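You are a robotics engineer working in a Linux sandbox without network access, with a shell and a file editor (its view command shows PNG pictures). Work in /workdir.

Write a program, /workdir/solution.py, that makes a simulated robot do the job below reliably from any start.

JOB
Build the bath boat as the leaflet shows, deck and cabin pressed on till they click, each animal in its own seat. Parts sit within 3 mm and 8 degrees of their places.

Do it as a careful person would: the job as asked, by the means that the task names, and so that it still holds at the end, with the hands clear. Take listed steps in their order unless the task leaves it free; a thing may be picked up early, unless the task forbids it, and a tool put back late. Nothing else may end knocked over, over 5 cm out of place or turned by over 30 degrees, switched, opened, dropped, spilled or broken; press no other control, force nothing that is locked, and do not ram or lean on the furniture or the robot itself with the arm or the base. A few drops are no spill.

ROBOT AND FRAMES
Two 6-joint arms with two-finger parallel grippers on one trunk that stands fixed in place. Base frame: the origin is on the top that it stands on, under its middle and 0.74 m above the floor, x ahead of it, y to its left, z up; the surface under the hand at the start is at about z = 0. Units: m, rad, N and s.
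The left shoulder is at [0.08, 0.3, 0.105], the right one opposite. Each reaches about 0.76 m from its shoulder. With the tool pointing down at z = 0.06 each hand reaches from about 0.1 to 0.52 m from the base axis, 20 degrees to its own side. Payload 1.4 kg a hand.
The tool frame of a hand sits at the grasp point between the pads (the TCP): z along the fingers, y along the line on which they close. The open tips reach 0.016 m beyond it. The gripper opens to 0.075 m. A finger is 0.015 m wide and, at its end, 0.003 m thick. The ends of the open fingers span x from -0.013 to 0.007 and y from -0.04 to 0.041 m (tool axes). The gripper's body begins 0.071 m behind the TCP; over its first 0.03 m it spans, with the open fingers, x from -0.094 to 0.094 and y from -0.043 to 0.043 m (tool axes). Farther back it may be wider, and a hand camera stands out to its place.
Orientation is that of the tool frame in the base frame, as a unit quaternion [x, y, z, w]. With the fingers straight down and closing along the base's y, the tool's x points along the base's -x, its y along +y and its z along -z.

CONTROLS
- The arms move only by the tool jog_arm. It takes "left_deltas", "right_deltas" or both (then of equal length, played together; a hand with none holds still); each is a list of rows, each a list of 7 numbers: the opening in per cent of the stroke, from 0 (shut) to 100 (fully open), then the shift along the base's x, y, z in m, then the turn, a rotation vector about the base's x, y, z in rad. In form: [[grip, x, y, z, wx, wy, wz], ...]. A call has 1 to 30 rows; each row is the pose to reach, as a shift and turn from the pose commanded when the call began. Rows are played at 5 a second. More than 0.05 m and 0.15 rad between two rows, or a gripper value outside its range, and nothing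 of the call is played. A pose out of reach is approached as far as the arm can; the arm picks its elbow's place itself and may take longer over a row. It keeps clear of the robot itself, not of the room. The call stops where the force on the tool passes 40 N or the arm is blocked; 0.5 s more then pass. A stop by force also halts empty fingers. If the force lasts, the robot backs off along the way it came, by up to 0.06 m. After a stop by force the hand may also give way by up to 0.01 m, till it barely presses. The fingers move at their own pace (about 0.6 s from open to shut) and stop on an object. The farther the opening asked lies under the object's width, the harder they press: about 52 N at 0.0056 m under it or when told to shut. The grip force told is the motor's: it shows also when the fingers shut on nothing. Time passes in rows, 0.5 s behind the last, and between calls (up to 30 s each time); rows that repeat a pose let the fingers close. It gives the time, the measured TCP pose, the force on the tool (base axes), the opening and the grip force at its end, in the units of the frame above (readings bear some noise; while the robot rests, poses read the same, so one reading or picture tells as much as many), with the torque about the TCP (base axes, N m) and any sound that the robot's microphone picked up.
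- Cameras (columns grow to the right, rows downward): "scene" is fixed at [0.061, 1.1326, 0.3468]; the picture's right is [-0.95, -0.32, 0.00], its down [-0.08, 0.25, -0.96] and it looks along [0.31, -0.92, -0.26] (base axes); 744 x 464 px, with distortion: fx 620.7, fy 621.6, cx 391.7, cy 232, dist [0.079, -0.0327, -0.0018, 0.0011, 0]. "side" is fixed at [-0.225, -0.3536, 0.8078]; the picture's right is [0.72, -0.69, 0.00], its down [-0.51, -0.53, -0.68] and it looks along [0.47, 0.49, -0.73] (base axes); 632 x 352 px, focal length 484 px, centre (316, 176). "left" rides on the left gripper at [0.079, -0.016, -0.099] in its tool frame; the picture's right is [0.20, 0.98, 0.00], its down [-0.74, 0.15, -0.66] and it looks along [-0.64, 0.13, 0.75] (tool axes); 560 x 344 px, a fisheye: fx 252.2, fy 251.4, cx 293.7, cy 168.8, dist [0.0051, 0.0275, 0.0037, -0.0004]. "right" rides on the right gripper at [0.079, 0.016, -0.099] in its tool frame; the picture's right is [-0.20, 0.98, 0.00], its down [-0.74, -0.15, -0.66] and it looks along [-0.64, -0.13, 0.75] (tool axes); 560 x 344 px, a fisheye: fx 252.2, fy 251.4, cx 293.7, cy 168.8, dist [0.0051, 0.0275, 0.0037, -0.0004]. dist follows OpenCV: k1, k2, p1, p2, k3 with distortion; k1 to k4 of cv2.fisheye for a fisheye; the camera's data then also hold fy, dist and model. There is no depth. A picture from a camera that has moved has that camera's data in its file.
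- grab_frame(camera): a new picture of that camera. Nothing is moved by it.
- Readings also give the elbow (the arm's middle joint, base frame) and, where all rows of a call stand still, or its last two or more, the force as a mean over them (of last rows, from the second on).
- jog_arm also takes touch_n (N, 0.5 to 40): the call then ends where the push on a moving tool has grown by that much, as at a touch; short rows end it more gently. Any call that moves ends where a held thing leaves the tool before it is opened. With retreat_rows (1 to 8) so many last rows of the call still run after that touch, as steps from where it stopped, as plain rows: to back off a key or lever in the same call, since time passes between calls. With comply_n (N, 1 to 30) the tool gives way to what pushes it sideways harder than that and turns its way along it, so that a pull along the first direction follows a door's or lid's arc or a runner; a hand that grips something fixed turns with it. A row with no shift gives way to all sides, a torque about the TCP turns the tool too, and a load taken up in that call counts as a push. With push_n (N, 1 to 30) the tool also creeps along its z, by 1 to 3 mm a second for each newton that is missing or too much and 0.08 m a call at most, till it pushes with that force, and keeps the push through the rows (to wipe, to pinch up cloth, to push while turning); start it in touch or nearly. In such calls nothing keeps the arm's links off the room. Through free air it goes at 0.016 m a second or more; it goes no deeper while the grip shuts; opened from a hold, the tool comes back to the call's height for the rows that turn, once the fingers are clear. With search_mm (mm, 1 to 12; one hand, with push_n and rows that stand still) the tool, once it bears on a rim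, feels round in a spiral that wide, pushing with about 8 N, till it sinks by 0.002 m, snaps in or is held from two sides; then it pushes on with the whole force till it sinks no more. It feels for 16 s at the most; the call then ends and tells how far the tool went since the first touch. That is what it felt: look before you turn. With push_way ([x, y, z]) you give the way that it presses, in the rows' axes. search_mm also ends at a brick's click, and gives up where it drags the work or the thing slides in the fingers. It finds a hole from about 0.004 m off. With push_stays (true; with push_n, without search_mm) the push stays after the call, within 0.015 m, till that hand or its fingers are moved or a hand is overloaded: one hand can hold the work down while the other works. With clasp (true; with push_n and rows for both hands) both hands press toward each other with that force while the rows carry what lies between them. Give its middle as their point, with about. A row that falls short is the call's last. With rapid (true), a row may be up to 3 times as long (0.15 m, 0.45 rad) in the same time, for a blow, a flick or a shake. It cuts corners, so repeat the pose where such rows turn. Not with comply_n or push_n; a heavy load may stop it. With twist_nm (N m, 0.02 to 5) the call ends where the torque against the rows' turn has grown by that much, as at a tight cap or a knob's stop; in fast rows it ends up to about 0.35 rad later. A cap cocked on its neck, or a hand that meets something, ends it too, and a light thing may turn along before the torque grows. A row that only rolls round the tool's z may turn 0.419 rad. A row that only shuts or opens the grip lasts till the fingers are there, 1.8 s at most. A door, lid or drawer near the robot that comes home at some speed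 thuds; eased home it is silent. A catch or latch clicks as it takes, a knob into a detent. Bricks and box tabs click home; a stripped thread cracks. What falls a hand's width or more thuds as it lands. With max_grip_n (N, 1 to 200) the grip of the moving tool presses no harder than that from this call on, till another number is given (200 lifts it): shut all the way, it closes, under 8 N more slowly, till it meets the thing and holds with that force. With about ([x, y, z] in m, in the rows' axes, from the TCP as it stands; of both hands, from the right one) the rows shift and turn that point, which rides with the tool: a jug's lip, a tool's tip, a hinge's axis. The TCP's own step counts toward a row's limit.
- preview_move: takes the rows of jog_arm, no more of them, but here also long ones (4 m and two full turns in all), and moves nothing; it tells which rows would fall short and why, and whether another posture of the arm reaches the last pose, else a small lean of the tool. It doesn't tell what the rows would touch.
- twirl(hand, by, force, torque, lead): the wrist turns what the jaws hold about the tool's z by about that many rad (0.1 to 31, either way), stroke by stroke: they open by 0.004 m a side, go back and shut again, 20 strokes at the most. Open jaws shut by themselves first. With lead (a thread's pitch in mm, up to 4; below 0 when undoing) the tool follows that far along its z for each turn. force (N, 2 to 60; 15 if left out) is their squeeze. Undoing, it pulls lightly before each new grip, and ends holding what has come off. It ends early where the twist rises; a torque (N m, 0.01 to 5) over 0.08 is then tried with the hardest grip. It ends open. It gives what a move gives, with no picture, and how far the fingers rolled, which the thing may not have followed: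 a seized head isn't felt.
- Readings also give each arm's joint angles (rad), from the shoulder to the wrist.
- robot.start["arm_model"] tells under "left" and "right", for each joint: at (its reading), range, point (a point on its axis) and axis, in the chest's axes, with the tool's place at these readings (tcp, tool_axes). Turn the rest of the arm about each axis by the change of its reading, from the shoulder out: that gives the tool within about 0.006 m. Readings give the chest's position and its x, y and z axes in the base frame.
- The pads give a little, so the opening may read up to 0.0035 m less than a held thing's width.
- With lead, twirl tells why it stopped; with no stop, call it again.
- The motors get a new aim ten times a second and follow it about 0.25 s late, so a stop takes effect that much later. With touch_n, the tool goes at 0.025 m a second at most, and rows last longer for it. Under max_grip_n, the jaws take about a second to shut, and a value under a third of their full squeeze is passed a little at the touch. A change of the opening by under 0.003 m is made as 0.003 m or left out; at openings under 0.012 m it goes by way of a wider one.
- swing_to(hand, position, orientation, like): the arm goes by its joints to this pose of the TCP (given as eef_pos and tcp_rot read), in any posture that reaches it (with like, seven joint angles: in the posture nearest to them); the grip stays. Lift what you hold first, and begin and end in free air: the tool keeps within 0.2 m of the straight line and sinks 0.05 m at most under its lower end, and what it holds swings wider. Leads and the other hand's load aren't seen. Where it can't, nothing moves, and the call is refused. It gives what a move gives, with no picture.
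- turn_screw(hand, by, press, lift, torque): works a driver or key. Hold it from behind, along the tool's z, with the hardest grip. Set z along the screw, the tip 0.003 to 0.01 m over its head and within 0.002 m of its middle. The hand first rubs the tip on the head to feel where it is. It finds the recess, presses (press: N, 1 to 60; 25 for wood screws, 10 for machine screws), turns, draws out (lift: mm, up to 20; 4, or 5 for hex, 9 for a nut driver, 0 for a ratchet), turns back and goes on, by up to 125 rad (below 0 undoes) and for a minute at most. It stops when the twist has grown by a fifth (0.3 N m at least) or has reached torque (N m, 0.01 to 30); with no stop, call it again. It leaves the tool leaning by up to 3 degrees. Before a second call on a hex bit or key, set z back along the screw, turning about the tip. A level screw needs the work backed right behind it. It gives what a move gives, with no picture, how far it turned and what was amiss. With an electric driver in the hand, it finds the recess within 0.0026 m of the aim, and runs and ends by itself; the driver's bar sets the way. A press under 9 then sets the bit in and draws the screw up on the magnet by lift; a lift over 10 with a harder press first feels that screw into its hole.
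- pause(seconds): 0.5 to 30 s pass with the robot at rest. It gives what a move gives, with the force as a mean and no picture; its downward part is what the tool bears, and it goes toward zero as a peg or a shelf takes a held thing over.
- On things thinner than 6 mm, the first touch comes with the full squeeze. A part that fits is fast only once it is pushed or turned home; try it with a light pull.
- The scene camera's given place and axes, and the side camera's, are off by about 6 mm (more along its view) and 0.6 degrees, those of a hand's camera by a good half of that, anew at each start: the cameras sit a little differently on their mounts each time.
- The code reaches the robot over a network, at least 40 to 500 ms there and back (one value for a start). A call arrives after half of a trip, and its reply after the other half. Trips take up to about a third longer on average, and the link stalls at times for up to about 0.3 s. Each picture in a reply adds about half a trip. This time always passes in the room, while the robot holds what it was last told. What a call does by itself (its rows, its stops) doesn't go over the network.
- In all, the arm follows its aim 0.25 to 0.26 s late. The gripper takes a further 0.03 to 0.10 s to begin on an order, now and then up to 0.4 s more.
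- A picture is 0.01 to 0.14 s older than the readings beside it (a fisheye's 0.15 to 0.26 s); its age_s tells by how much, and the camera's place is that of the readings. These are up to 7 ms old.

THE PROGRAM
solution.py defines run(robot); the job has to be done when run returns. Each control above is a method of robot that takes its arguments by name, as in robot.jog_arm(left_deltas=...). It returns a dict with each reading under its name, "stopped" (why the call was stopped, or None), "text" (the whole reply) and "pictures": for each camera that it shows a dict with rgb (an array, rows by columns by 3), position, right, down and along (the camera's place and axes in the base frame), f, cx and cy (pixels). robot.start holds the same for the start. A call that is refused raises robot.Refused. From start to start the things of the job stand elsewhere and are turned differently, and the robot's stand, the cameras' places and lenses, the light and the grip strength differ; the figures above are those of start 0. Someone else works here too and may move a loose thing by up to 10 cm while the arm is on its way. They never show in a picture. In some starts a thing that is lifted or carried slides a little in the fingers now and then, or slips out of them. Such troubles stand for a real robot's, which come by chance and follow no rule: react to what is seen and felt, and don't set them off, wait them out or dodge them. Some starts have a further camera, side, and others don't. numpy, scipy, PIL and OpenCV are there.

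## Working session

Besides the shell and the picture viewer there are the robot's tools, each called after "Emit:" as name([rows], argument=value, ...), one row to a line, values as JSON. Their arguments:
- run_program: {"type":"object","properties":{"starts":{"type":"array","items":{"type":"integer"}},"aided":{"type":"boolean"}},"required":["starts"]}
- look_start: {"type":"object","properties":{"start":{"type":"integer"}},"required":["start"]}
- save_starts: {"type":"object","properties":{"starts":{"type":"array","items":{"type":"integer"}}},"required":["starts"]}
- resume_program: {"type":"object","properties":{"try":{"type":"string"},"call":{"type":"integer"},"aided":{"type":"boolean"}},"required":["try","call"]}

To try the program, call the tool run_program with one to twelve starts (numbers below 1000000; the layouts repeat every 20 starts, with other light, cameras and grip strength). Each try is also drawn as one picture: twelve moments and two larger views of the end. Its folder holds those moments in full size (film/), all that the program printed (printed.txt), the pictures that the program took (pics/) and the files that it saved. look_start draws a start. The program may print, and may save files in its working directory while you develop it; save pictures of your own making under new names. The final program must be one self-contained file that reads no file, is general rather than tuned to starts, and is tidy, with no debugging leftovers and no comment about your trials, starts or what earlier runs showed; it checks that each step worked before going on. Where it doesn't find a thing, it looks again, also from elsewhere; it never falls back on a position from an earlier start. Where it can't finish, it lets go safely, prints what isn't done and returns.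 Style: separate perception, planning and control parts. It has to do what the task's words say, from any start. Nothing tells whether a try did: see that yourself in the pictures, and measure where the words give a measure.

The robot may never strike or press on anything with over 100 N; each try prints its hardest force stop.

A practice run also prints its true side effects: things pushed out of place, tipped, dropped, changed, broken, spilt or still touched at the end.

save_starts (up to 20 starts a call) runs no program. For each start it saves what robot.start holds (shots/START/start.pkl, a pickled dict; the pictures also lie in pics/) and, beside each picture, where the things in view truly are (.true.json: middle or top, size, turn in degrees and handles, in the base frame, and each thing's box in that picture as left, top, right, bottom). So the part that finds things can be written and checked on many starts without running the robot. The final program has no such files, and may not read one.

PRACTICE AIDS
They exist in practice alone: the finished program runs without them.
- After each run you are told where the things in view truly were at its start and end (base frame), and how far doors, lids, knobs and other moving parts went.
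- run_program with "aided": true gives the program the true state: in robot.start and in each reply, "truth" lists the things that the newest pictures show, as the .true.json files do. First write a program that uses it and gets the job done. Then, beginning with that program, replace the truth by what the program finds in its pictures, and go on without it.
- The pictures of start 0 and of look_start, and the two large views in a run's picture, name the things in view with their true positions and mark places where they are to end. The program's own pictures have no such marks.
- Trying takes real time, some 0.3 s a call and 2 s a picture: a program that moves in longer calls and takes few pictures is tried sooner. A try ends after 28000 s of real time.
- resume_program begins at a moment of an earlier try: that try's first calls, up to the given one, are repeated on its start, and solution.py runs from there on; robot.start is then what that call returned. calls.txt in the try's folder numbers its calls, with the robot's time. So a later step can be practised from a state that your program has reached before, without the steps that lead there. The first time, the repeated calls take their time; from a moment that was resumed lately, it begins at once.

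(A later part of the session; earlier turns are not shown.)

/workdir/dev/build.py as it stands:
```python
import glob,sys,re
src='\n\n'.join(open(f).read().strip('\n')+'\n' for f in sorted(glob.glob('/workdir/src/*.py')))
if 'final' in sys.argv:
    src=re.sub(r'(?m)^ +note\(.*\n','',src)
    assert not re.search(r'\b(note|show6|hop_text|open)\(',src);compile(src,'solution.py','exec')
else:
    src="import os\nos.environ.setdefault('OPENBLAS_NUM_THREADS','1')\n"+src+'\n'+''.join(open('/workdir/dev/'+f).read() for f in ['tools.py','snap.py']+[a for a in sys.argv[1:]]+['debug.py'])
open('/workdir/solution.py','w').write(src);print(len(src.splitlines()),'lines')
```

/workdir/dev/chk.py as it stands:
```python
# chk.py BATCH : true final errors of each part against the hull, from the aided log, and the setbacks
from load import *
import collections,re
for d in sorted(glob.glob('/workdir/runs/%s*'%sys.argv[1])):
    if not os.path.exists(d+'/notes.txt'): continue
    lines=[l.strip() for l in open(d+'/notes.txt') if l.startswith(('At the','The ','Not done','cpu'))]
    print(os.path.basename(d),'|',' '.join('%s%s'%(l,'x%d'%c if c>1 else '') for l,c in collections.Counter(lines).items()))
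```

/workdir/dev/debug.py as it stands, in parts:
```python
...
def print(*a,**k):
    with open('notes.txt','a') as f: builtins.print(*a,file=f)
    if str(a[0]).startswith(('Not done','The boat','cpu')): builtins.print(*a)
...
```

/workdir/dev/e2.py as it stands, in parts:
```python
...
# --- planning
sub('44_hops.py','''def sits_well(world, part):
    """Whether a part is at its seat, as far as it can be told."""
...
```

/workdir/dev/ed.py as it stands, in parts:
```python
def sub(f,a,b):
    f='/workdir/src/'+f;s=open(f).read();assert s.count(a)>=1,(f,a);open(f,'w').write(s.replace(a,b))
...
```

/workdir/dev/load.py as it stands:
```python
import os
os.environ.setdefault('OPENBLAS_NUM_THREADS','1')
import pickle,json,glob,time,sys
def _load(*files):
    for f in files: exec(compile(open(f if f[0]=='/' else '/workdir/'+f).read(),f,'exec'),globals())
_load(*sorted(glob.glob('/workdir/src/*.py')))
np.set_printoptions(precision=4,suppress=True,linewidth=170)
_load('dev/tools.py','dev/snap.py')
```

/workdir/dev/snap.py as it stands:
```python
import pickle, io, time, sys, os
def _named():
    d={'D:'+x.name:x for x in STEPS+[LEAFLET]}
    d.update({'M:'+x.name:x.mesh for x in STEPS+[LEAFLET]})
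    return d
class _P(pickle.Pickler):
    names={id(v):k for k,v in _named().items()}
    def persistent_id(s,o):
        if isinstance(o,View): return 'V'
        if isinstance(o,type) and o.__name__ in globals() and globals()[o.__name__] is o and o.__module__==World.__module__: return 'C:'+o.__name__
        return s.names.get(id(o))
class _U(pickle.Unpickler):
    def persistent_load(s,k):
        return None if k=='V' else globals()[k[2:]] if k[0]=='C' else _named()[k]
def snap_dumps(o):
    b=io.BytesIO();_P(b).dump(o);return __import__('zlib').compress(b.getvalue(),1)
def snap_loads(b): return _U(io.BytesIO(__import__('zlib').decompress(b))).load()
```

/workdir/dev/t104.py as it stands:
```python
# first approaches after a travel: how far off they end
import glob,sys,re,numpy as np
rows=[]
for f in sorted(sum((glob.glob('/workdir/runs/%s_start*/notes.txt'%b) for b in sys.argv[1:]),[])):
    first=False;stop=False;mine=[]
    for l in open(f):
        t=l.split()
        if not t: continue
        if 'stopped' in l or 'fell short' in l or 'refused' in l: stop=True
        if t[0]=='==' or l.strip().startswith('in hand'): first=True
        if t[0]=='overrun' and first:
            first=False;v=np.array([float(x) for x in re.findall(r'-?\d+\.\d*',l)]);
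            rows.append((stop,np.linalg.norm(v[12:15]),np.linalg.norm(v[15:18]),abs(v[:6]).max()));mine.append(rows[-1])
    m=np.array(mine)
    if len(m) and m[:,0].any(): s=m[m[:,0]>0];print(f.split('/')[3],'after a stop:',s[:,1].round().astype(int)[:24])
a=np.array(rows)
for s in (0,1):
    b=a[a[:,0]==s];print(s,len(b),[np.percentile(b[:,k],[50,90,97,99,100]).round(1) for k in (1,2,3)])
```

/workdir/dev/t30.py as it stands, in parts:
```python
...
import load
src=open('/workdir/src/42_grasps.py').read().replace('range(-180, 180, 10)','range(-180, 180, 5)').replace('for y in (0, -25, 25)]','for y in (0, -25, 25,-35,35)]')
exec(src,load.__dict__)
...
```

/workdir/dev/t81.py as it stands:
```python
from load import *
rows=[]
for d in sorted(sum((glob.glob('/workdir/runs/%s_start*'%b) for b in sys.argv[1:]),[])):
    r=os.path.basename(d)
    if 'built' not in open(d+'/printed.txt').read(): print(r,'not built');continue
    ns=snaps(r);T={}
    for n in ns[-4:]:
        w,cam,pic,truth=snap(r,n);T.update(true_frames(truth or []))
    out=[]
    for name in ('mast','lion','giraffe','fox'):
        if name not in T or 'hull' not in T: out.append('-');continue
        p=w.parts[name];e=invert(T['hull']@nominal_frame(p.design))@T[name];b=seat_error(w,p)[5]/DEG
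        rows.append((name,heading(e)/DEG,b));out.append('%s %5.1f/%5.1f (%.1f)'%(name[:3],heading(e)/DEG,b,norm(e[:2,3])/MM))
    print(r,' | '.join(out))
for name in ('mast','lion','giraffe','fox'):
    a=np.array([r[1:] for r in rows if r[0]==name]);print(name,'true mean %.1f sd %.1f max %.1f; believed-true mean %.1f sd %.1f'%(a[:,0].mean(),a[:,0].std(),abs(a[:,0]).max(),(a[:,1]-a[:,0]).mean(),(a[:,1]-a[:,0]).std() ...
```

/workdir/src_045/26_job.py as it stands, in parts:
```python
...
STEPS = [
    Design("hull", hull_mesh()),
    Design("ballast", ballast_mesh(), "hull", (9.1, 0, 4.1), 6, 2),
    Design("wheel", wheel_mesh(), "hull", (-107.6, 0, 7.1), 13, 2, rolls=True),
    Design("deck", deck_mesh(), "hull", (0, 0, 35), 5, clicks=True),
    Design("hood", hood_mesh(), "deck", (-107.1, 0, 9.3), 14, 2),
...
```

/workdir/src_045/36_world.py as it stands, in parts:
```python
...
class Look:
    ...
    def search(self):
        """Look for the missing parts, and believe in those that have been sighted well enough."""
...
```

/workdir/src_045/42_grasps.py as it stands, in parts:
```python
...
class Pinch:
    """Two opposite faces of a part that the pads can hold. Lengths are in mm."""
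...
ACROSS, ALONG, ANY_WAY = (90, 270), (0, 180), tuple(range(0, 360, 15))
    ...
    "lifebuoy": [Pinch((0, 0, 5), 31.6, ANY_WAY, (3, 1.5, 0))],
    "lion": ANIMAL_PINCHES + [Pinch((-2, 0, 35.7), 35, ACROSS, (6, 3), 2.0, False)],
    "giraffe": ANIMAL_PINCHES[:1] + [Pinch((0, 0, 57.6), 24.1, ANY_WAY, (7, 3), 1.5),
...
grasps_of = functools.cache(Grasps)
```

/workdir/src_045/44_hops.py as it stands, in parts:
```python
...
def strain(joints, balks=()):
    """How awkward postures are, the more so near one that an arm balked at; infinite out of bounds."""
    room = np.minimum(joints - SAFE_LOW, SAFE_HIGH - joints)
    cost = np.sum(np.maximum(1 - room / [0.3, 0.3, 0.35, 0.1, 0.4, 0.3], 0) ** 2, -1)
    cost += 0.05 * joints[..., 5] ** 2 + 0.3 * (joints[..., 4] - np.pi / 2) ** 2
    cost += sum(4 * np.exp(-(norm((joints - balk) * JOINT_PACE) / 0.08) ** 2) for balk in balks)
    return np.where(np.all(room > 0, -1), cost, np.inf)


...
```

```bash
cd /workdir/dev; cat > t107.py <<'EOF'
import glob,sys,re,collections,numpy as np
D=collections.defaultdict(list)
for f in sorted(glob.glob('/workdir/runs/0[234]*/notes.txt')):
    part=None
    for l in open(f):
        t=l.split()
        if not t: continue
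        if t[0]=='==':
            m=re.search(r'(\w+) [lr] w\d',l);part=m and m[1]
        if t[0]=='width' and len(t)==3: D[part,round(float(t[2])*1000,1)].append((float(t[1])-float(t[2]))*1000)
for k in sorted(D,key=str):
    a=np.array(D[k]);print(k,len(a),'pcts',np.percentile(a,[0,5,50,95,100]).round(1),'rejected',np.sort(a[(a<=-4.5)|(a>=2)]).round(1)[:12])
EOF
python3 t107.py
```

```text
('ballast', 17.0) 94 pcts [-17.   -0.2   0.2   0.3   0.4] rejected [-17.]
('ballast', 43.2) 14 pcts [-0.3 -0.2  0.   0.2  0.4] rejected []
('cabin', 47.8) 101 pcts [-0.8 -0.8 -0.7 -0.5 -0.5] rejected []
('cabin', 59.8) 9 pcts [-0.9 -0.9 -0.8 -0.7 -0.7] rejected []
('deck', 30.6) 20 pcts [-1.7 -1.7 -1.6 -0.7 -0.6] rejected []
('deck', 39.4) 52 pcts [-0.5 -0.5 -0.3 -0.2 -0.1] rejected []
('deck', 51.6) 60 pcts [-0.9 -0.9 -0.6 -0.4 -0.3] rejected []
('fox', 23.6) 61 pcts [-1.4 -1.3 -1.  -0.8 -0.6] rejected []
('fox', 24.1) 53 pcts [-3.4 -3.4 -2.9 -2.3 -2.3] rejected []
('funnel', 17.5) 2 pcts [-1.  -1.  -0.9 -0.7 -0.7] rejected []
('funnel', 18.5) 192 pcts [-2.5 -2.3 -1.9 -1.7 -1.5] rejected []
('giraffe', 23.6) 88 pcts [-1.4 -1.4 -1.2 -1.  -0.9] rejected []
('giraffe', 24.1) 36 pcts [-3.4 -3.3 -2.8 -1.7  1. ] rejected []
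('hood', 51.8) 109 pcts [-0.9 -0.8 -0.6 -0.5 -0.5] rejected []
('hull', 24.5) 76 pcts [-24.5  -0.6  -0.3  -0.2  -0.2] rejected [-24.5 -24.5]
('hull', 50.0) 11 pcts [0.2 0.2 0.2 0.3 0.3] rejected []
('lifebuoy', 31.6) 92 pcts [-2.6 -2.1 -1.4 -0.9 -0.8] rejected []
('lion', 23.6) 101 pcts [-1.4 -1.3 -1.2 -0.9 -0.7] rejected []
('lion', 24.1) 8 pcts [-3.3 -3.3 -2.6 -2.5 -2.5] rejected []
('lion', 35.0) 38 pcts [-4.7 -4.7 -4.6 -4.3 -4.2] rejected [-4.7 -4.7 -4.7 -4.7 -4.6 -4.6 -4.6 -4.6 -4.6 -4.6 -4.6 -4.6]
('mast', 17.6) 13 pcts [-1.5 -1.4 -1.2 -0.8 -0.8] rejected []
('mast', 6.8) 105 pcts [-1.4 -1.4 -1.2 -1.  -0.9] rejected []
('roof', 53.6) 62 pcts [-0.8 -0.8 -0.7 -0.5 -0.5] rejected []
('roof', 67.8) 25 pcts [-1.2 -1.1 -0.9 -0.7 -0.7] rejected []
('roof', 9.6) 10 pcts [-1.3 -1.3 -1.2 -1.2 -1.2] rejected []
('wheel', 11.8) 10 pcts [-1.6 -1.6 -1.5 -1.4 -1.4] rejected []
('wheel', 42.0) 98 pcts [-1.3 -1.2 -1.1 -0.9 -0.8] rejected []
```

```bash
cd /workdir/dev; python3 -c "
from load import *
g=grasps_of(STEPS[11]);print(np.unique(g.widths,return_counts=True))"
cat > e142.py <<'EOF'
from ed import *
sub('42_grasps.py','Pinch((-2, 0, 35.7), 35, ACROSS','Pinch((-2, 0, 35.7), 32, ACROSS')
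sub('44_hops.py','''    cost += sum(4 * np.exp(''','''    cost += 20 * np.maximum(0.75 - joints[..., 2], 0)  # a nearly straight arm neither steers nor feels well
    cost += sum(4 * np.exp(''')
EOF
PYTHONPATH=. python3 e142.py; python3 -c "
from load import *
g=grasps_of(STEPS[11]);print(np.unique(g.widths,return_counts=True))"; sed -n 130,315p ../src/44_hops.py
```

```text
(array([0.0236, 0.0241, 0.035 ]), array([1333,  524,  164]))
(array([0.0236, 0.0241, 0.032 ]), array([1333,  524,  164]))
    x, y = np.meshgrid(np.arange(-0.1, 0.7, spacing), np.arange(-0.7, 0.7, spacing))
    spots = np.c_[x.ravel(), y.ravel(), np.zeros(x.size)]
    spots = spots[world.table.surely_inside(spots, world.things) > 0.01]
    turns = np.arange(0, 360 // (part.design.turns or 360) if rest[2, 2] > 0.97 else 360, 15) * DEG
    sites = pose(rot_z(turns), spots[:, None]).reshape(-1, 4, 4) @ rest
    probes = load_probes(part.mesh)[:, :3]
    outline = probes[np.unique((carry(rest, probes)[:, :2] / 0.016).round() + 0.0, axis=0, return_index=True)[1]]
    points = carry(sites, outline)[..., :2]
    gaps = world.table.surely_inside(points, world.things).min(1) + 0.055
    room = np.full(len(sites), 0.07)
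    bodies = [(thing.mesh, thing.frame, thing.root.name in ("hull", "leaflet"))
              for thing in world.things if thing.root is not part]
    bodies += [(LINKS[0], arm.links[0], False) for arm in world.arms.values()] + [(POST, np.eye(4), True)]
    for tall in (False, True):
        taken = np.concatenate([carry(frame, load_probes(mesh)[:, :3]) for mesh, frame, kind in bodies if kind == tall])
        left = gaps > 0.022
        apart = cKDTree(taken[taken[:, 2] < 0.15, :2]).query(points[left], distance_upper_bound=0.12)[0].min(1)
        gaps[left], room[left] = np.minimum(gaps[left], apart), np.minimum(room[left], apart / (1 + 0.6 * tall))
    return sites[gaps > 0.022], 3 * (1 - room[gaps > 0.022] / 0.07) ** 2


def kindred(grasps, costs, most=30):
    """The grasps of the families that cost least, and of a sample of the others."""
    order = np.argsort(costs + grasps.costs)[:np.isfinite(costs).sum()]
    families = list(dict.fromkeys(grasps.families[order]))
    families = families[:most // 2] + families[most // 2::max(2 * len(families) // most, 1)]
    return np.flatnonzero(np.isin(grasps.families, families))


def pick_costs(world, part):
    """For each arm, what each grasp costs as the part stands; in a hand, only its grasp counts."""
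    if not part.held:
        station = Station(world, part, raised(part.frame, 0 if part.perched else -part.bottom))
        return {arm: station.costs(arm) + part.dislike[arm.side] for arm in world.arms.values()}
    gaps = grasps_of(part.design).gaps_from(invert(part.local))
    return {arm: np.where((gaps == gaps.min()) & (arm is part.parent), 0, np.inf) for arm in world.arms.values()}


def plan_hop(world, part):
    """The next hop on the cheapest way to a part's seat, straight or by way of the table."""
    grasps, arms = grasps_of(part.design), world.arms.values()
    picks = pick_costs(world, part)
    seats = {arm: seat_station(world, part).costs(arm) + part.dislike[arm.side] for arm in arms}
    straight = cheapest(best_hop(part, arm, picks[arm], seats[arm]) for arm in arms)
    picking, seating = (min(np.min(costs[arm] + grasps.costs) for arm in arms) for costs in (picks, seats))
    if straight and straight.cost <= picking + seating + HOP_COST or picking + seating == np.inf:
        return straight
    roundabout = np.where(grasps.clear_table(np.eye(4)), seating + 3 * HOP_COST, np.inf)
    onward = {arm: np.minimum(seats[arm], roundabout) for arm in arms}
    rests = [np.eye(4)] + [part.rest] * bool(part.rest[2, 2] < 0.97)
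    return cheapest([straight] + [hop_to_table(world, part, rest, picks, onward) for rest in rests])


def hop_to_table(world, part, rest, picks, onward):
    """The best hop to a site, given what each arm's grasps cost before it and after it."""
    sites, crowding = free_sites(world, part, rest)
    if len(sites) == 0:
        return None
    stations = Station(world, part, sites)
    grasps, barred = stations.grasps, stations.grasps.shared(np.where(stations.usable, 0, np.inf))
    ends = [{arm: (costs, kindred(grasps, costs + barred)) for arm, costs in end.items()} for end in (picks, onward)]
    hopes, best = HOP_COST + crowding + sum(hopes_at(stations, end) for end in ends), None
    for _ in range(30):
        k = np.argmin(hopes)
        if hopes[k] >= (best.cost - 0.3 if best else np.inf):
            break
        station = Station(world, part, sites[k])
        there, further = (cheapest(best_hop(part, arm, costs, station.costs(arm, chosen), sites[k])
                                   for arm, (costs, chosen) in end.items()) for end in ends)
        if there and further:
            there.cost += further.cost + HOP_COST + crowding[k]
            best = cheapest([best, there])
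        hopes += np.exp(-norm(difference(sites, sites[k]) * [30, 30, 30, 2, 2, 2]))
        hopes[k] = np.inf
    return best


def hopes_at(stations, end):
    """For a stack of sites, the least that a hop between each and one end can cost."""
    grasps, hopes = stations.grasps, np.full(len(stations.frame), np.inf)
    for arm, (costs, chosen) in end.items():
        for family in np.unique(grasps.families[chosen]):
            members = np.flatnonzero(grasps.families == family)
            usable = members[stations.usable[members]]
            here = stations.reach_costs(arm, usable).min(1, initial=np.inf)
            hopes = np.minimum(hopes, here + np.min(costs[members] + grasps.costs[members]))
    return hopes


def plan_clearing(world, part):
    """A hop that takes a part to where there is room for it."""
    anyhow = dict.fromkeys(world.arms.values(), np.zeros(len(grasps_of(part.design).tools)))
    return hop_to_table(world, part, part.rest, pick_costs(world, part), anyhow)


def boxed_in(world, part):
    """Whether the growing boat will make a loose part much harder to pick up than it is now."""
    hull, earlier = world.parts["hull"], STEPS[1:STEPS.index(part.design)]
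    near = 0.1 if Station(world, part, part.frame).bare_costs().min() < 0.6 else 0.25
    if hull.mesh.distance(carry(invert(hull.frame), part.frame[:3, 3])) > near:
        return False
    later = Station(world, part, part.frame)
    later.gone += [world.parts[design.name] for design in earlier]
    later.added += [(design.mesh, hull.frame @ nominal_frame(design), 0) for design in earlier]
    return later.least_cost() > Station(world, part, part.frame).least_cost() + HOP_COST


def hindrances(world, part):
    """The loose parts near a part or its seat, the nearest first."""
    places = np.array([part.frame[:3, 3], seat_of(world, part)[:3, 3]])
    gaps = {other: other.mesh.distance(carry(invert(other.frame), places)).min()
            for other in world.parts.values() if other.loose and other.design.base and other is not part}
    return sorted((other for other in gaps if gaps[other] < 0.1), key=gaps.get)


def nominal_frame(design):
    """Where a part belongs, in the hull's frame."""
    if design.base is None:
        return np.eye(4)
    base = next(other for other in STEPS if other.name == design.base)
    return nominal_frame(base) @ shift(*np.array(design.seat) * MM)


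def obstruction(world, part, berths):
    """How much harder the hull makes it to pick up a part, for each of a stack of hull poses."""
    grasps, probes = grasps_of(part.design), np.r_[PALM_PROBES, camera_probes(0), finger_probes(0.04)[::8]]
    costs = Station(world, part, part.frame).bare_costs() + grasps.costs
    order = np.argsort(costs)[:np.isfinite(costs).sum()]
    extra = np.full(len(berths), 15.0)
    for k in order[np.unique((np.linspace(0, 1, 25) ** 2 * len(order) * 0.99).astype(int))[:len(order)]]:
        points = carry(part.frame @ grasps.tools[k], probes[:, :3])
        low = points[:, 2] < max(0.06, points[:, 2].min() + 1 * MM)
        gaps = gaps_to(world.parts["hull"].mesh, berths, points[low], probes[low, 3])
        extra = np.minimum(extra, costs[k] - costs[order[0]] + np.interp(gaps, (3 * MM, 15 * MM), (15, 0)))
    return extra


def build_costs(world, berths):
    """Roughly what it would cost to build the boat, for each of a stack of hull poses."""
    total = np.zeros(len(berths))
    towers = [(POST, np.eye(4))] + [(SHOULDER_SPACE, arm.links[0]) for arm in world.arms.values()]
    towers += [(LEAFLET.mesh, world.leaflet.frame)] * world.leaflet.found
    for part in world.parts.values():
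        if part.loose and part.design.base:
            grasps, seats = grasps_of(part.design), berths @ nominal_frame(part.design)
            pinch, lean, depth, way = grasps.kinds.T
            plain = np.flatnonzero((grasps.costs < 0.45) & np.isin(lean, (-30, 0, 30)) & (way % 45 == 0)
                                   & (depth == [grasps.pinches[int(k)].depths[0] for k in pinch]))
            picks = {arm: np.full(len(grasps.costs), np.inf) for arm in world.arms.values()}
            for arm, costs in picks.items():
                costs[plain] = Station(world, part, part.frame).reach_costs(arm, plain)
            station = Station(world, part, seats, care=6.0 if part.design.clicks else 2.0)
            straight = hopes_at(station, {arm: (costs, plain) for arm, costs in picks.items()})
            seating = hopes_at(station, {arm: (np.zeros(len(costs)), plain) for arm, costs in picks.items()})
            picking = min(3, *(costs.min() for costs in picks.values()))
            total += np.minimum(np.minimum(straight, picking + HOP_COST + seating), 15)
            total += obstruction(world, part, berths)
            apart = world.parts["hull"].mesh.distance(carry(invert(berths), part.frame[None, :3, 3]))[:, 0]
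            total += HOP_COST * np.clip(2 - (apart - part.mesh.radius / 2) / 0.03, 0, 1)
            for mesh, frame in towers:
                total += 40 * (0.14 - gaps_to(mesh, frame, seats[:, None, :3, 3] + 0.06 * UP, 0, 0.14))
    return total


def plan_berth(world, hull):
    """A hop that takes the hull to where the boat is clearly easier to build, or None."""
    grasps, picks = grasps_of(hull.design), pick_costs(world, hull)
    sites, crowding = free_sites(world, hull, np.eye(4))
    if len(sites) == 0:
        return None
    end = {arm: (costs, kindred(grasps, costs)) for arm, costs in picks.items()}
    moving = hopes_at(Station(world, hull, sites), end) + crowding
    fair = RANDOM.permutation(np.flatnonzero(np.isfinite(moving)))[:900]
    totals = build_costs(world, np.r_[hull.frame[None], sites[fair]])
    staying, totals = np.inf if hull.held else totals[0], totals[1:] + moving[fair]
    note("berth", round(staying, 1), len(fair), np.sort(totals)[:3].round(1))
    for k in fair[np.argsort(totals)[:min(20, np.sum(totals < staying - 2 * HOP_COST))]]:
        station = Station(world, hull, sites[k])
        hop = cheapest(best_hop(hull, arm, costs, station.costs(arm, chosen), sites[k])
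                       for arm, (costs, chosen) in end.items())
        if hop:
            return hop
    return None
```

```bash
cd /workdir/dev; python3 build.py; python3 lint.py | tail -3; du -sh ../runs; df -h /workdir | tail -1
```

```text
3542 lines
undefined glob 3468
undefined glob 3470
[(3468, "f=sorted(glob.glob(run_dir(r)+'/snap/%03d_%s.pkl'%(n,cam)))["), (3469, 'w.table.points=TableMap().points;w.leaflet_views=[];w.recent'), (3519, 's._r=robot;s.start=robot.start;s.Refused=robot.Refused;s.n=0'), (3522, "r=getattr(s._r,name)(**kw);s.n+=1;s.truth=r.get('truth',s.tr"), (3529, "open('snap/%03d_%s.pkl'%(LOG.n,name),'wb').write(snap_dumps(")]
16G	../runs
/dev/vda        252G   18G   64G  22% /
```

Emit:
run_program(starts=[263,248,249,250,251,252], aided=true)

```text
start 263: the program ran to its end; ended at 858 s after 415 calls; force stops 0; side effects: none; picture: runs/048_start263/film.png
truly, at the start (base frame, m): boat hull middle [0.394, 0.159, 0.02], turned -135.0 degrees; ballast weight middle [0.337, -0.009, 0.008], turned 22.0 degrees; paddle wheel middle [0.412, 0.343, 0.022], turned 143.0 degrees; wheel hood middle [0.216, -0.045, 0.008], turned 22.0 degrees; cabin roof middle [0.303, 0.27, 0.012], turned 108.0 degrees; boat funnel middle [0.464, 0.008, 0.017], turned -88.0 degrees; boat funnel middle [0.421, 0.031, 0.017], turned 15.0 degrees; flag mast middle [0.217, 0.111, 0.034], turned -112.0 degrees; toy lifebuoy middle [0.589, 0.392, 0.005], turned -26.0 degrees; toy lion middle [0.029, -0.161, 0.026], turned -112.0 degrees; toy giraffe middle [0.288, -0.158, 0.035], turned -113.0 degrees; toy fox middle [0.23, 0.232, 0.027], turned -176.0 degrees; boat deck middle [0.613, 0.209, 0.013], turned -135.0 degrees; boat cabin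 middle [0.125, 0.1, 0.017], turned 1.0 degrees; boat leaflet middle [0.601, -0.033, 0.133], turned -135.0 degrees
truly, at the end (base frame, m): boat hull middle [0.394, 0.158, 0.02], turned -135.0 degrees; ballast weight middle [0.387, 0.151, 0.012], turned 45.0 degrees; paddle wheel middle [0.47, 0.235, 0.03], turned -135.0 degrees; wheel hood middle [0.469, 0.234, 0.053], turned 45.0 degrees; cabin roof middle [0.421, 0.186, 0.085], turned -135.0 degrees; boat funnel middle [0.406, 0.171, 0.102], turned -77.0 degrees; boat funnel middle [0.437, 0.202, 0.102], turned 36.0 degrees; flag mast middle [0.427, 0.192, 0.119], turned -135.0 degrees; toy lifebuoy middle [0.32, 0.083, 0.05], turned -75.0 degrees; toy lion middle [0.35, 0.114, 0.071], turned -135.0 degrees; toy giraffe middle [0.392, 0.127, 0.08], turned -134.0 degrees; toy fox middle [0.362, 0.156, 0.072], turned -135.0 degrees; boat deck middle [0.395, 0.159, 0.048], turned -135.0 degrees; boat cabin middle [0.421, 0.186, 0.062], turned 45.0 degrees
The boat is built.
cpu 163 calls 415 rss 405

start 248: the program ran to its end; ended at 1075 s after 499 calls; force stops 0; side effects: none; picture: runs/048_start248/film.png
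truly, at the start (base frame, m): boat hull middle [0.373, 0.135, 0.02], turned -135.0 degrees; ballast weight middle [0.277, -0.081, 0.008], turned -34.0 degrees; paddle wheel middle [0.303, 0.392, 0.022], turned -130.0 degrees; wheel hood middle [0.207, 0.147, 0.008], turned 43.0 degrees; cabin roof middle [0.739, 0.322, 0.012], turned -93.0 degrees; boat funnel middle [0.201, 0.281, 0.017], turned 58.0 degrees; boat funnel middle [0.235, -0.175, 0.017], turned -70.0 degrees; flag mast middle [0.291, 0.208, 0.034], turned 174.0 degrees; toy lifebuoy middle [0.237, -0.004, 0.005], turned 135.0 degrees; toy lion middle [0.058, -0.076, 0.026], turned 105.0 degrees; toy giraffe middle [0.186, 0.058, 0.035], turned -28.0 degrees; toy fox middle [0.172, -0.019, 0.027], turned -146.0 degrees; boat deck middle [0.456, 0.453, 0.013], turned 134.0 degrees; boat cabin middle [0.059, 0.09, 0.017], turned 119.0 degrees; boat leaflet middle [0.595, -0.021, 0.133], turned -142.0 degrees
truly, at the end (base frame, m): boat hull middle [0.377, 0.135, 0.02], turned -136.0 degrees; ballast weight middle [0.369, 0.128, 0.012], turned 44.0 degrees; paddle wheel middle [0.454, 0.211, 0.03], turned -136.0 degrees; wheel hood middle [0.453, 0.21, 0.053], turned 44.0 degrees; cabin roof middle [0.405, 0.162, 0.085], turned -136.0 degrees; boat funnel middle [0.389, 0.147, 0.102], turned -18.0 degrees; boat funnel middle [0.421, 0.177, 0.102], turned -12.0 degrees; flag mast middle [0.411, 0.167, 0.119], turned -139.0 degrees; toy lifebuoy middle [0.301, 0.061, 0.05], turned 149.0 degrees; toy lion middle [0.332, 0.091, 0.071], turned -136.0 degrees; toy giraffe middle [0.375, 0.104, 0.08], turned -136.0 degrees; toy fox middle [0.345, 0.134, 0.072], turned -135.0 degrees; boat deck middle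 [0.377, 0.135, 0.048], turned -136.0 degrees; boat cabin middle [0.405, 0.162, 0.062], turned -136.0 degrees
The boat is built.
cpu 199 calls 499 rss 378

start 249: the program ran to its end; ended at 1559 s after 686 calls; force stops 0; side effects: none; picture: runs/048_start249/film.png
truly, at the start (base frame, m): boat hull middle [0.49, -0.066, 0.02], turned -180.0 degrees; ballast weight middle [0.143, -0.241, 0.008], turned -133.0 degrees; paddle wheel middle [0.695, -0.039, 0.022], turned 100.0 degrees; wheel hood middle [0.26, -0.183, 0.008], turned -90.0 degrees; cabin roof middle [0.729, 0.129, 0.012], turned -20.0 degrees; boat funnel middle [0.424, -0.194, 0.017], turned 170.0 degrees; boat funnel middle [0.346, -0.207, 0.017], turned 43.0 degrees; flag mast middle [0.43, 0.085, 0.034], turned 118.0 degrees; toy lifebuoy middle [0.525, 0.023, 0.005], turned 24.0 degrees; toy lion middle [0.375, 0.132, 0.026], turned 147.0 degrees; toy giraffe middle [0.006, -0.136, 0.035], turned 111.0 degrees; toy fox middle [0.217, 0.1, 0.027], turned 58.0 degrees; boat deck middle [0.682, -0.19, 0.013], turned 179.0 degrees; boat cabin middle [0.263, -0.018, 0.017], turned -158.0 degrees; boat leaflet middle [0.453, -0.363, 0.133], turned -179.0 degrees
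truly, at the end (base frame, m): boat hull middle [0.295, 0.167, 0.02], turned 89.0 degrees; ballast weight middle [0.295, 0.177, 0.012], turned 89.0 degrees; paddle wheel middle [0.294, 0.059, 0.03], turned 90.0 degrees; wheel hood middle [0.295, 0.06, 0.053], turned -90.0 degrees; cabin roof middle [0.294, 0.128, 0.085], turned -91.0 degrees; boat funnel middle [0.294, 0.106, 0.102], turned -154.0 degrees; boat funnel middle [0.294, 0.15, 0.102], turned 105.0 degrees; flag mast middle [0.294, 0.12, 0.119], turned 87.0 degrees; toy lifebuoy middle [0.296, 0.273, 0.05], turned 60.0 degrees; toy lion middle [0.296, 0.23, 0.071], turned 91.0 degrees; toy giraffe middle [0.274, 0.191, 0.08], turned 90.0 degrees; toy fox middle [0.317, 0.191, 0.072], turned 87.0 degrees; boat deck middle [0.295, 0.166, 0.048], turned 89.0 degrees; boat cabin middle [0.295, 0.128, 0.062], turned -91.0 degrees; boat leaflet middle [0.453, -0.363, 0.133], turned -179.0 degrees
The boat is built.
cpu 349 calls 686 rss 505

start 250: the program ran to its end; ended at 1240 s after 526 calls; force stops 0; side effects: none; picture: runs/048_start250/film.png
truly, at the start (base frame, m): boat hull middle [0.293, -0.279, 0.02], turned -3.0 degrees; ballast weight middle [0.31, -0.722, 0.008], turned -179.0 degrees; paddle wheel middle [0.359, -0.16, 0.022], turned 138.0 degrees; wheel hood middle [0.499, -0.576, 0.008], turned 101.0 degrees; cabin roof middle [0.245, 0.178, 0.012], turned -173.0 degrees; boat funnel middle [0.224, -0.509, 0.017], turned 41.0 degrees; boat funnel middle [0.352, -0.578, 0.017], turned -11.0 degrees; flag mast middle [0.474, -0.646, 0.034], turned -174.0 degrees; toy lifebuoy middle [0.389, -0.375, 0.005], turned 121.0 degrees; toy lion middle [0.239,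 -0.64, 0.026], turned -33.0 degrees; toy giraffe middle [0.375, -0.688, 0.035], turned 125.0 degrees; toy fox middle [0.234, -0.461, 0.027], turned -38.0 degrees; boat deck middle [0.369, 0.042, 0.013], turned -9.0 degrees; boat cabin middle [0.395, -0.515, 0.017], turned -100.0 degrees
truly, at the end (base frame, m): boat hull middle [0.194, -0.051, 0.02], turned -74.0 degrees; ballast weight middle [0.196, -0.061, 0.012], turned -75.0 degrees; paddle wheel middle [0.165, 0.052, 0.03], turned -74.0 degrees; wheel hood middle [0.164, 0.052, 0.053], turned 106.0 degrees; cabin roof middle [0.183, -0.014, 0.085], turned 106.0 degrees; boat funnel middle [0.177, 0.008, 0.102], turned 162.0 degrees; boat funnel middle [0.189, -0.034, 0.102], turned 96.0 degrees; flag mast middle [0.181, -0.006, 0.119], turned -78.0 degrees; toy lifebuoy middle [0.223, -0.153, 0.05], turned -178.0 degrees; toy lion middle [0.212, -0.112, 0.071], turned -74.0 degrees; toy giraffe middle [0.221, -0.068, 0.08], turned -74.0 degrees; toy fox middle [0.18, -0.08, 0.072], turned -75.0 degrees; boat deck middle [0.194, -0.051, 0.048], turned -74.0 degrees; boat cabin middle [0.183, -0.014, 0.062], turned 106.0 degrees
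The boat is built.
cpu 163 calls 526 rss 398

start 251: the program ran to its end; ended at 1303 s after 571 calls; force stops 0; side effects: none; picture: runs/048_start251/film.png
truly, at the start (base frame, m): boat hull middle [0.358, 0.367, 0.02], turned -47.0 degrees; ballast weight middle [0.174, -0.111, 0.008], turned -130.0 degrees; paddle wheel middle [0.639, 0.414, 0.022], turned 57.0 degrees; wheel hood middle [0.153, -0.225, 0.008], turned -142.0 degrees; cabin roof middle [0.514, 0.485, 0.012], turned -46.0 degrees; boat funnel middle [0.371, -0.174, 0.017], turned -35.0 degrees; boat funnel middle [0.379, 0.171, 0.017], turned 106.0 degrees; flag mast middle [0.442, -0.281, 0.034], turned 117.0 degrees; toy lifebuoy middle [0.222, 0.274, 0.005], turned 116.0 degrees; toy lion middle [0.228, -0.07, 0.026], turned 39.0 degrees; toy giraffe middle [0.025, -0.172, 0.035], turned 131.0 degrees; toy fox middle [0.316, -0.113, 0.027], turned -162.0 degrees; boat deck middle [0.534, 0.164, 0.013], turned -139.0 degrees; boat cabin middle [0.323, 0.114, 0.017], turned 170.0 degrees; boat leaflet middle [0.605, -0.027, 0.133], turned -135.0 degrees
truly, at the end (base frame, m): boat hull middle [0.397, 0.372, 0.02], turned -14.0 degrees; ballast weight middle [0.407, 0.369, 0.012], turned -14.0 degrees; paddle wheel middle [0.293, 0.398, 0.03], turned -14.0 degrees; wheel hood middle [0.292, 0.398, 0.053], turned 166.0 degrees; cabin roof middle [0.36, 0.382, 0.085], turned -14.0 degrees; boat funnel middle [0.338, 0.388, 0.102], turned 0.0 degrees; boat funnel middle [0.381, 0.377, 0.102], turned 148.0 degrees; flag mast middle [0.352, 0.384, 0.119], turned -14.0 degrees; toy lifebuoy middle [0.5, 0.346, 0.05], turned 91.0 degrees; toy lion middle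 [0.459, 0.357, 0.071], turned -13.0 degrees; toy giraffe middle [0.425, 0.387, 0.08], turned -14.0 degrees; toy fox middle [0.416, 0.346, 0.072], turned -12.0 degrees; boat deck middle [0.397, 0.372, 0.048], turned -14.0 degrees; boat cabin middle [0.36, 0.381, 0.062], turned 166.0 degrees
The boat is built.
cpu 191 calls 571 rss 516

start 252: the program ran to its end; ended at 1053 s after 499 calls; force stops 0; side effects: none; picture: runs/048_start252/film.png
truly, at the start (base frame, m): boat hull middle [0.436, 0.134, 0.02], turned -139.0 degrees; ballast weight middle [0.268, 0.007, 0.008], turned -16.0 degrees; paddle wheel middle [0.445, 0.423, 0.022], turned -164.0 degrees; wheel hood middle [0.268, -0.169, 0.008], turned -57.0 degrees; cabin roof middle [0.589, 0.525, 0.012], turned 151.0 degrees; boat funnel middle [0.196, 0.082, 0.017], turned -178.0 degrees; boat funnel middle [0.307, 0.121, 0.017], turned 164.0 degrees; flag mast middle [0.269, 0.234, 0.034], turned -125.0 degrees; toy lifebuoy middle [0.4, 0.294, 0.005], turned 132.0 degrees; toy lion middle [0.326, -0.314, 0.026], turned -170.0 degrees; toy giraffe middle [0.344, 0.25, 0.035], turned 27.0 degrees; toy fox middle [0.104, 0.18, 0.027], turned -81.0 degrees; boat deck middle [0.616, 0.15, 0.013], turned -135.0 degrees; boat cabin middle [0.417, -0.054, 0.017], turned -17.0 degrees; boat leaflet middle [0.57, -0.163, 0.133], turned -136.0 degrees
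truly, at the end (base frame, m): boat hull middle [0.509, 0.2, 0.02], turned -138.0 degrees; ballast weight middle [0.502, 0.193, 0.012], turned 42.0 degrees; paddle wheel middle [0.59, 0.271, 0.03], turned -138.0 degrees; wheel hood middle [0.589, 0.271, 0.053], turned 42.0 degrees; cabin roof middle [0.537, 0.225, 0.085], turned 42.0 degrees; boat funnel middle [0.553, 0.24, 0.102], turned -116.0 degrees; boat funnel middle [0.52, 0.211, 0.102], turned -169.0 degrees; flag mast middle [0.543, 0.23, 0.119], turned -142.0 degrees; toy lifebuoy middle [0.43, 0.129, 0.05], turned 161.0 degrees; toy lion middle [0.461, 0.158, 0.071], turned -138.0 degrees; toy giraffe middle [0.506, 0.168, 0.08], turned -140.0 degrees; toy fox middle [0.476, 0.2, 0.072], turned -139.0 degrees; boat deck middle [0.509, 0.2, 0.048], turned -138.0 degrees; boat cabin middle [0.538, 0.225, 0.062], turned 42.0 degrees; boat leaflet middle [0.57, -0.163, 0.133], turned -136.0 degrees
The boat is built.
cpu 208 calls 499 rss 530
```

```bash
cd /workdir/dev; python3 chk.py 048; python3 t104.py 048; python3 t81.py 048 | head -6
```

```text
048_start248 | At the roof: the roof doesn't sit right. At the lion: the right arm fell short. The boat is built. cpu 199 calls 499 rss 378
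048_start249 | At the ballast: the left arm finds no way.x2 At the giraffe: the right arm fell short. At the giraffe: the right arm finds no way.x2 At the fox: the fox doesn't sit right. The boat is built. cpu 349 calls 686 rss 505
048_start250 | At the giraffe: the giraffe doesn't sit right. The boat is built. cpu 163 calls 526 rss 398
048_start251 | At the hood: the hood isn't seen where it was. At the giraffe: the right arm fell short.x3 The boat is built. cpu 191 calls 571 rss 516
048_start252 | At the ballast: the hull isn't seen where it was. The boat is built. cpu 208 calls 499 rss 530
048_start263 | The boat is built. cpu 163 calls 415 rss 405
048_start248 after a stop: [2 1 2 2 1 1 1 1]
048_start249 after a stop: [2 1 2 1 2 1 0 1]
048_start251 after a stop: [3 3 4 1 1 1 3 0 2 1]
0 175 [array([1.8, 3.3, 4.3, 5.3, 5.7]), array([0.5, 0.9, 1.2, 1.4, 1.6]), array([ 7. , 17. , 23.8, 30.8, 35. ])]
1 26 [array([1.3, 2.7, 2.9, 3.4, 3.6]), array([0.4, 0.7, 0.8, 0.8, 0.8]), array([ 7. , 12.5, 14.2, 14.8, 15. ])]
048_start248 mas  -3.0/ -4.5 (0.2) | lio  -0.0/  0.3 (2.2) | gir  -0.0/ -0.0 (2.2) | fox   1.0/  0.4 (2.4)
048_start249 mas  -2.0/ -2.1 (0.3) | lio   2.0/  1.8 (2.1) | gir   1.0/  0.7 (1.5) | fox  -2.0/ -2.1 (1.7)
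048_start250 mas  -4.0/ -5.0 (0.7) | lio  -0.0/  0.0 (1.6) | gir  -0.0/ -1.3 (1.3) | fox  -1.0/ -0.3 (2.1)
048_start251 mas   0.0/ -0.4 (0.8) | lio   1.0/  1.6 (1.4) | gir   0.0/ -0.0 (1.6) | fox   2.0/  2.2 (1.6)
048_start252 mas  -4.0/ -5.0 (1.3) | lio  -0.0/  0.3 (1.6) | gir  -2.0/ -1.4 (1.5) | fox  -1.0/ -0.4 (1.7)
048_start263 mas  -0.0/ -1.3 (1.0) | lio  -0.0/ -0.8 (2.9) | gir   1.0/  0.3 (2.1) | fox  -0.0/ -0.3 (2.1)
```

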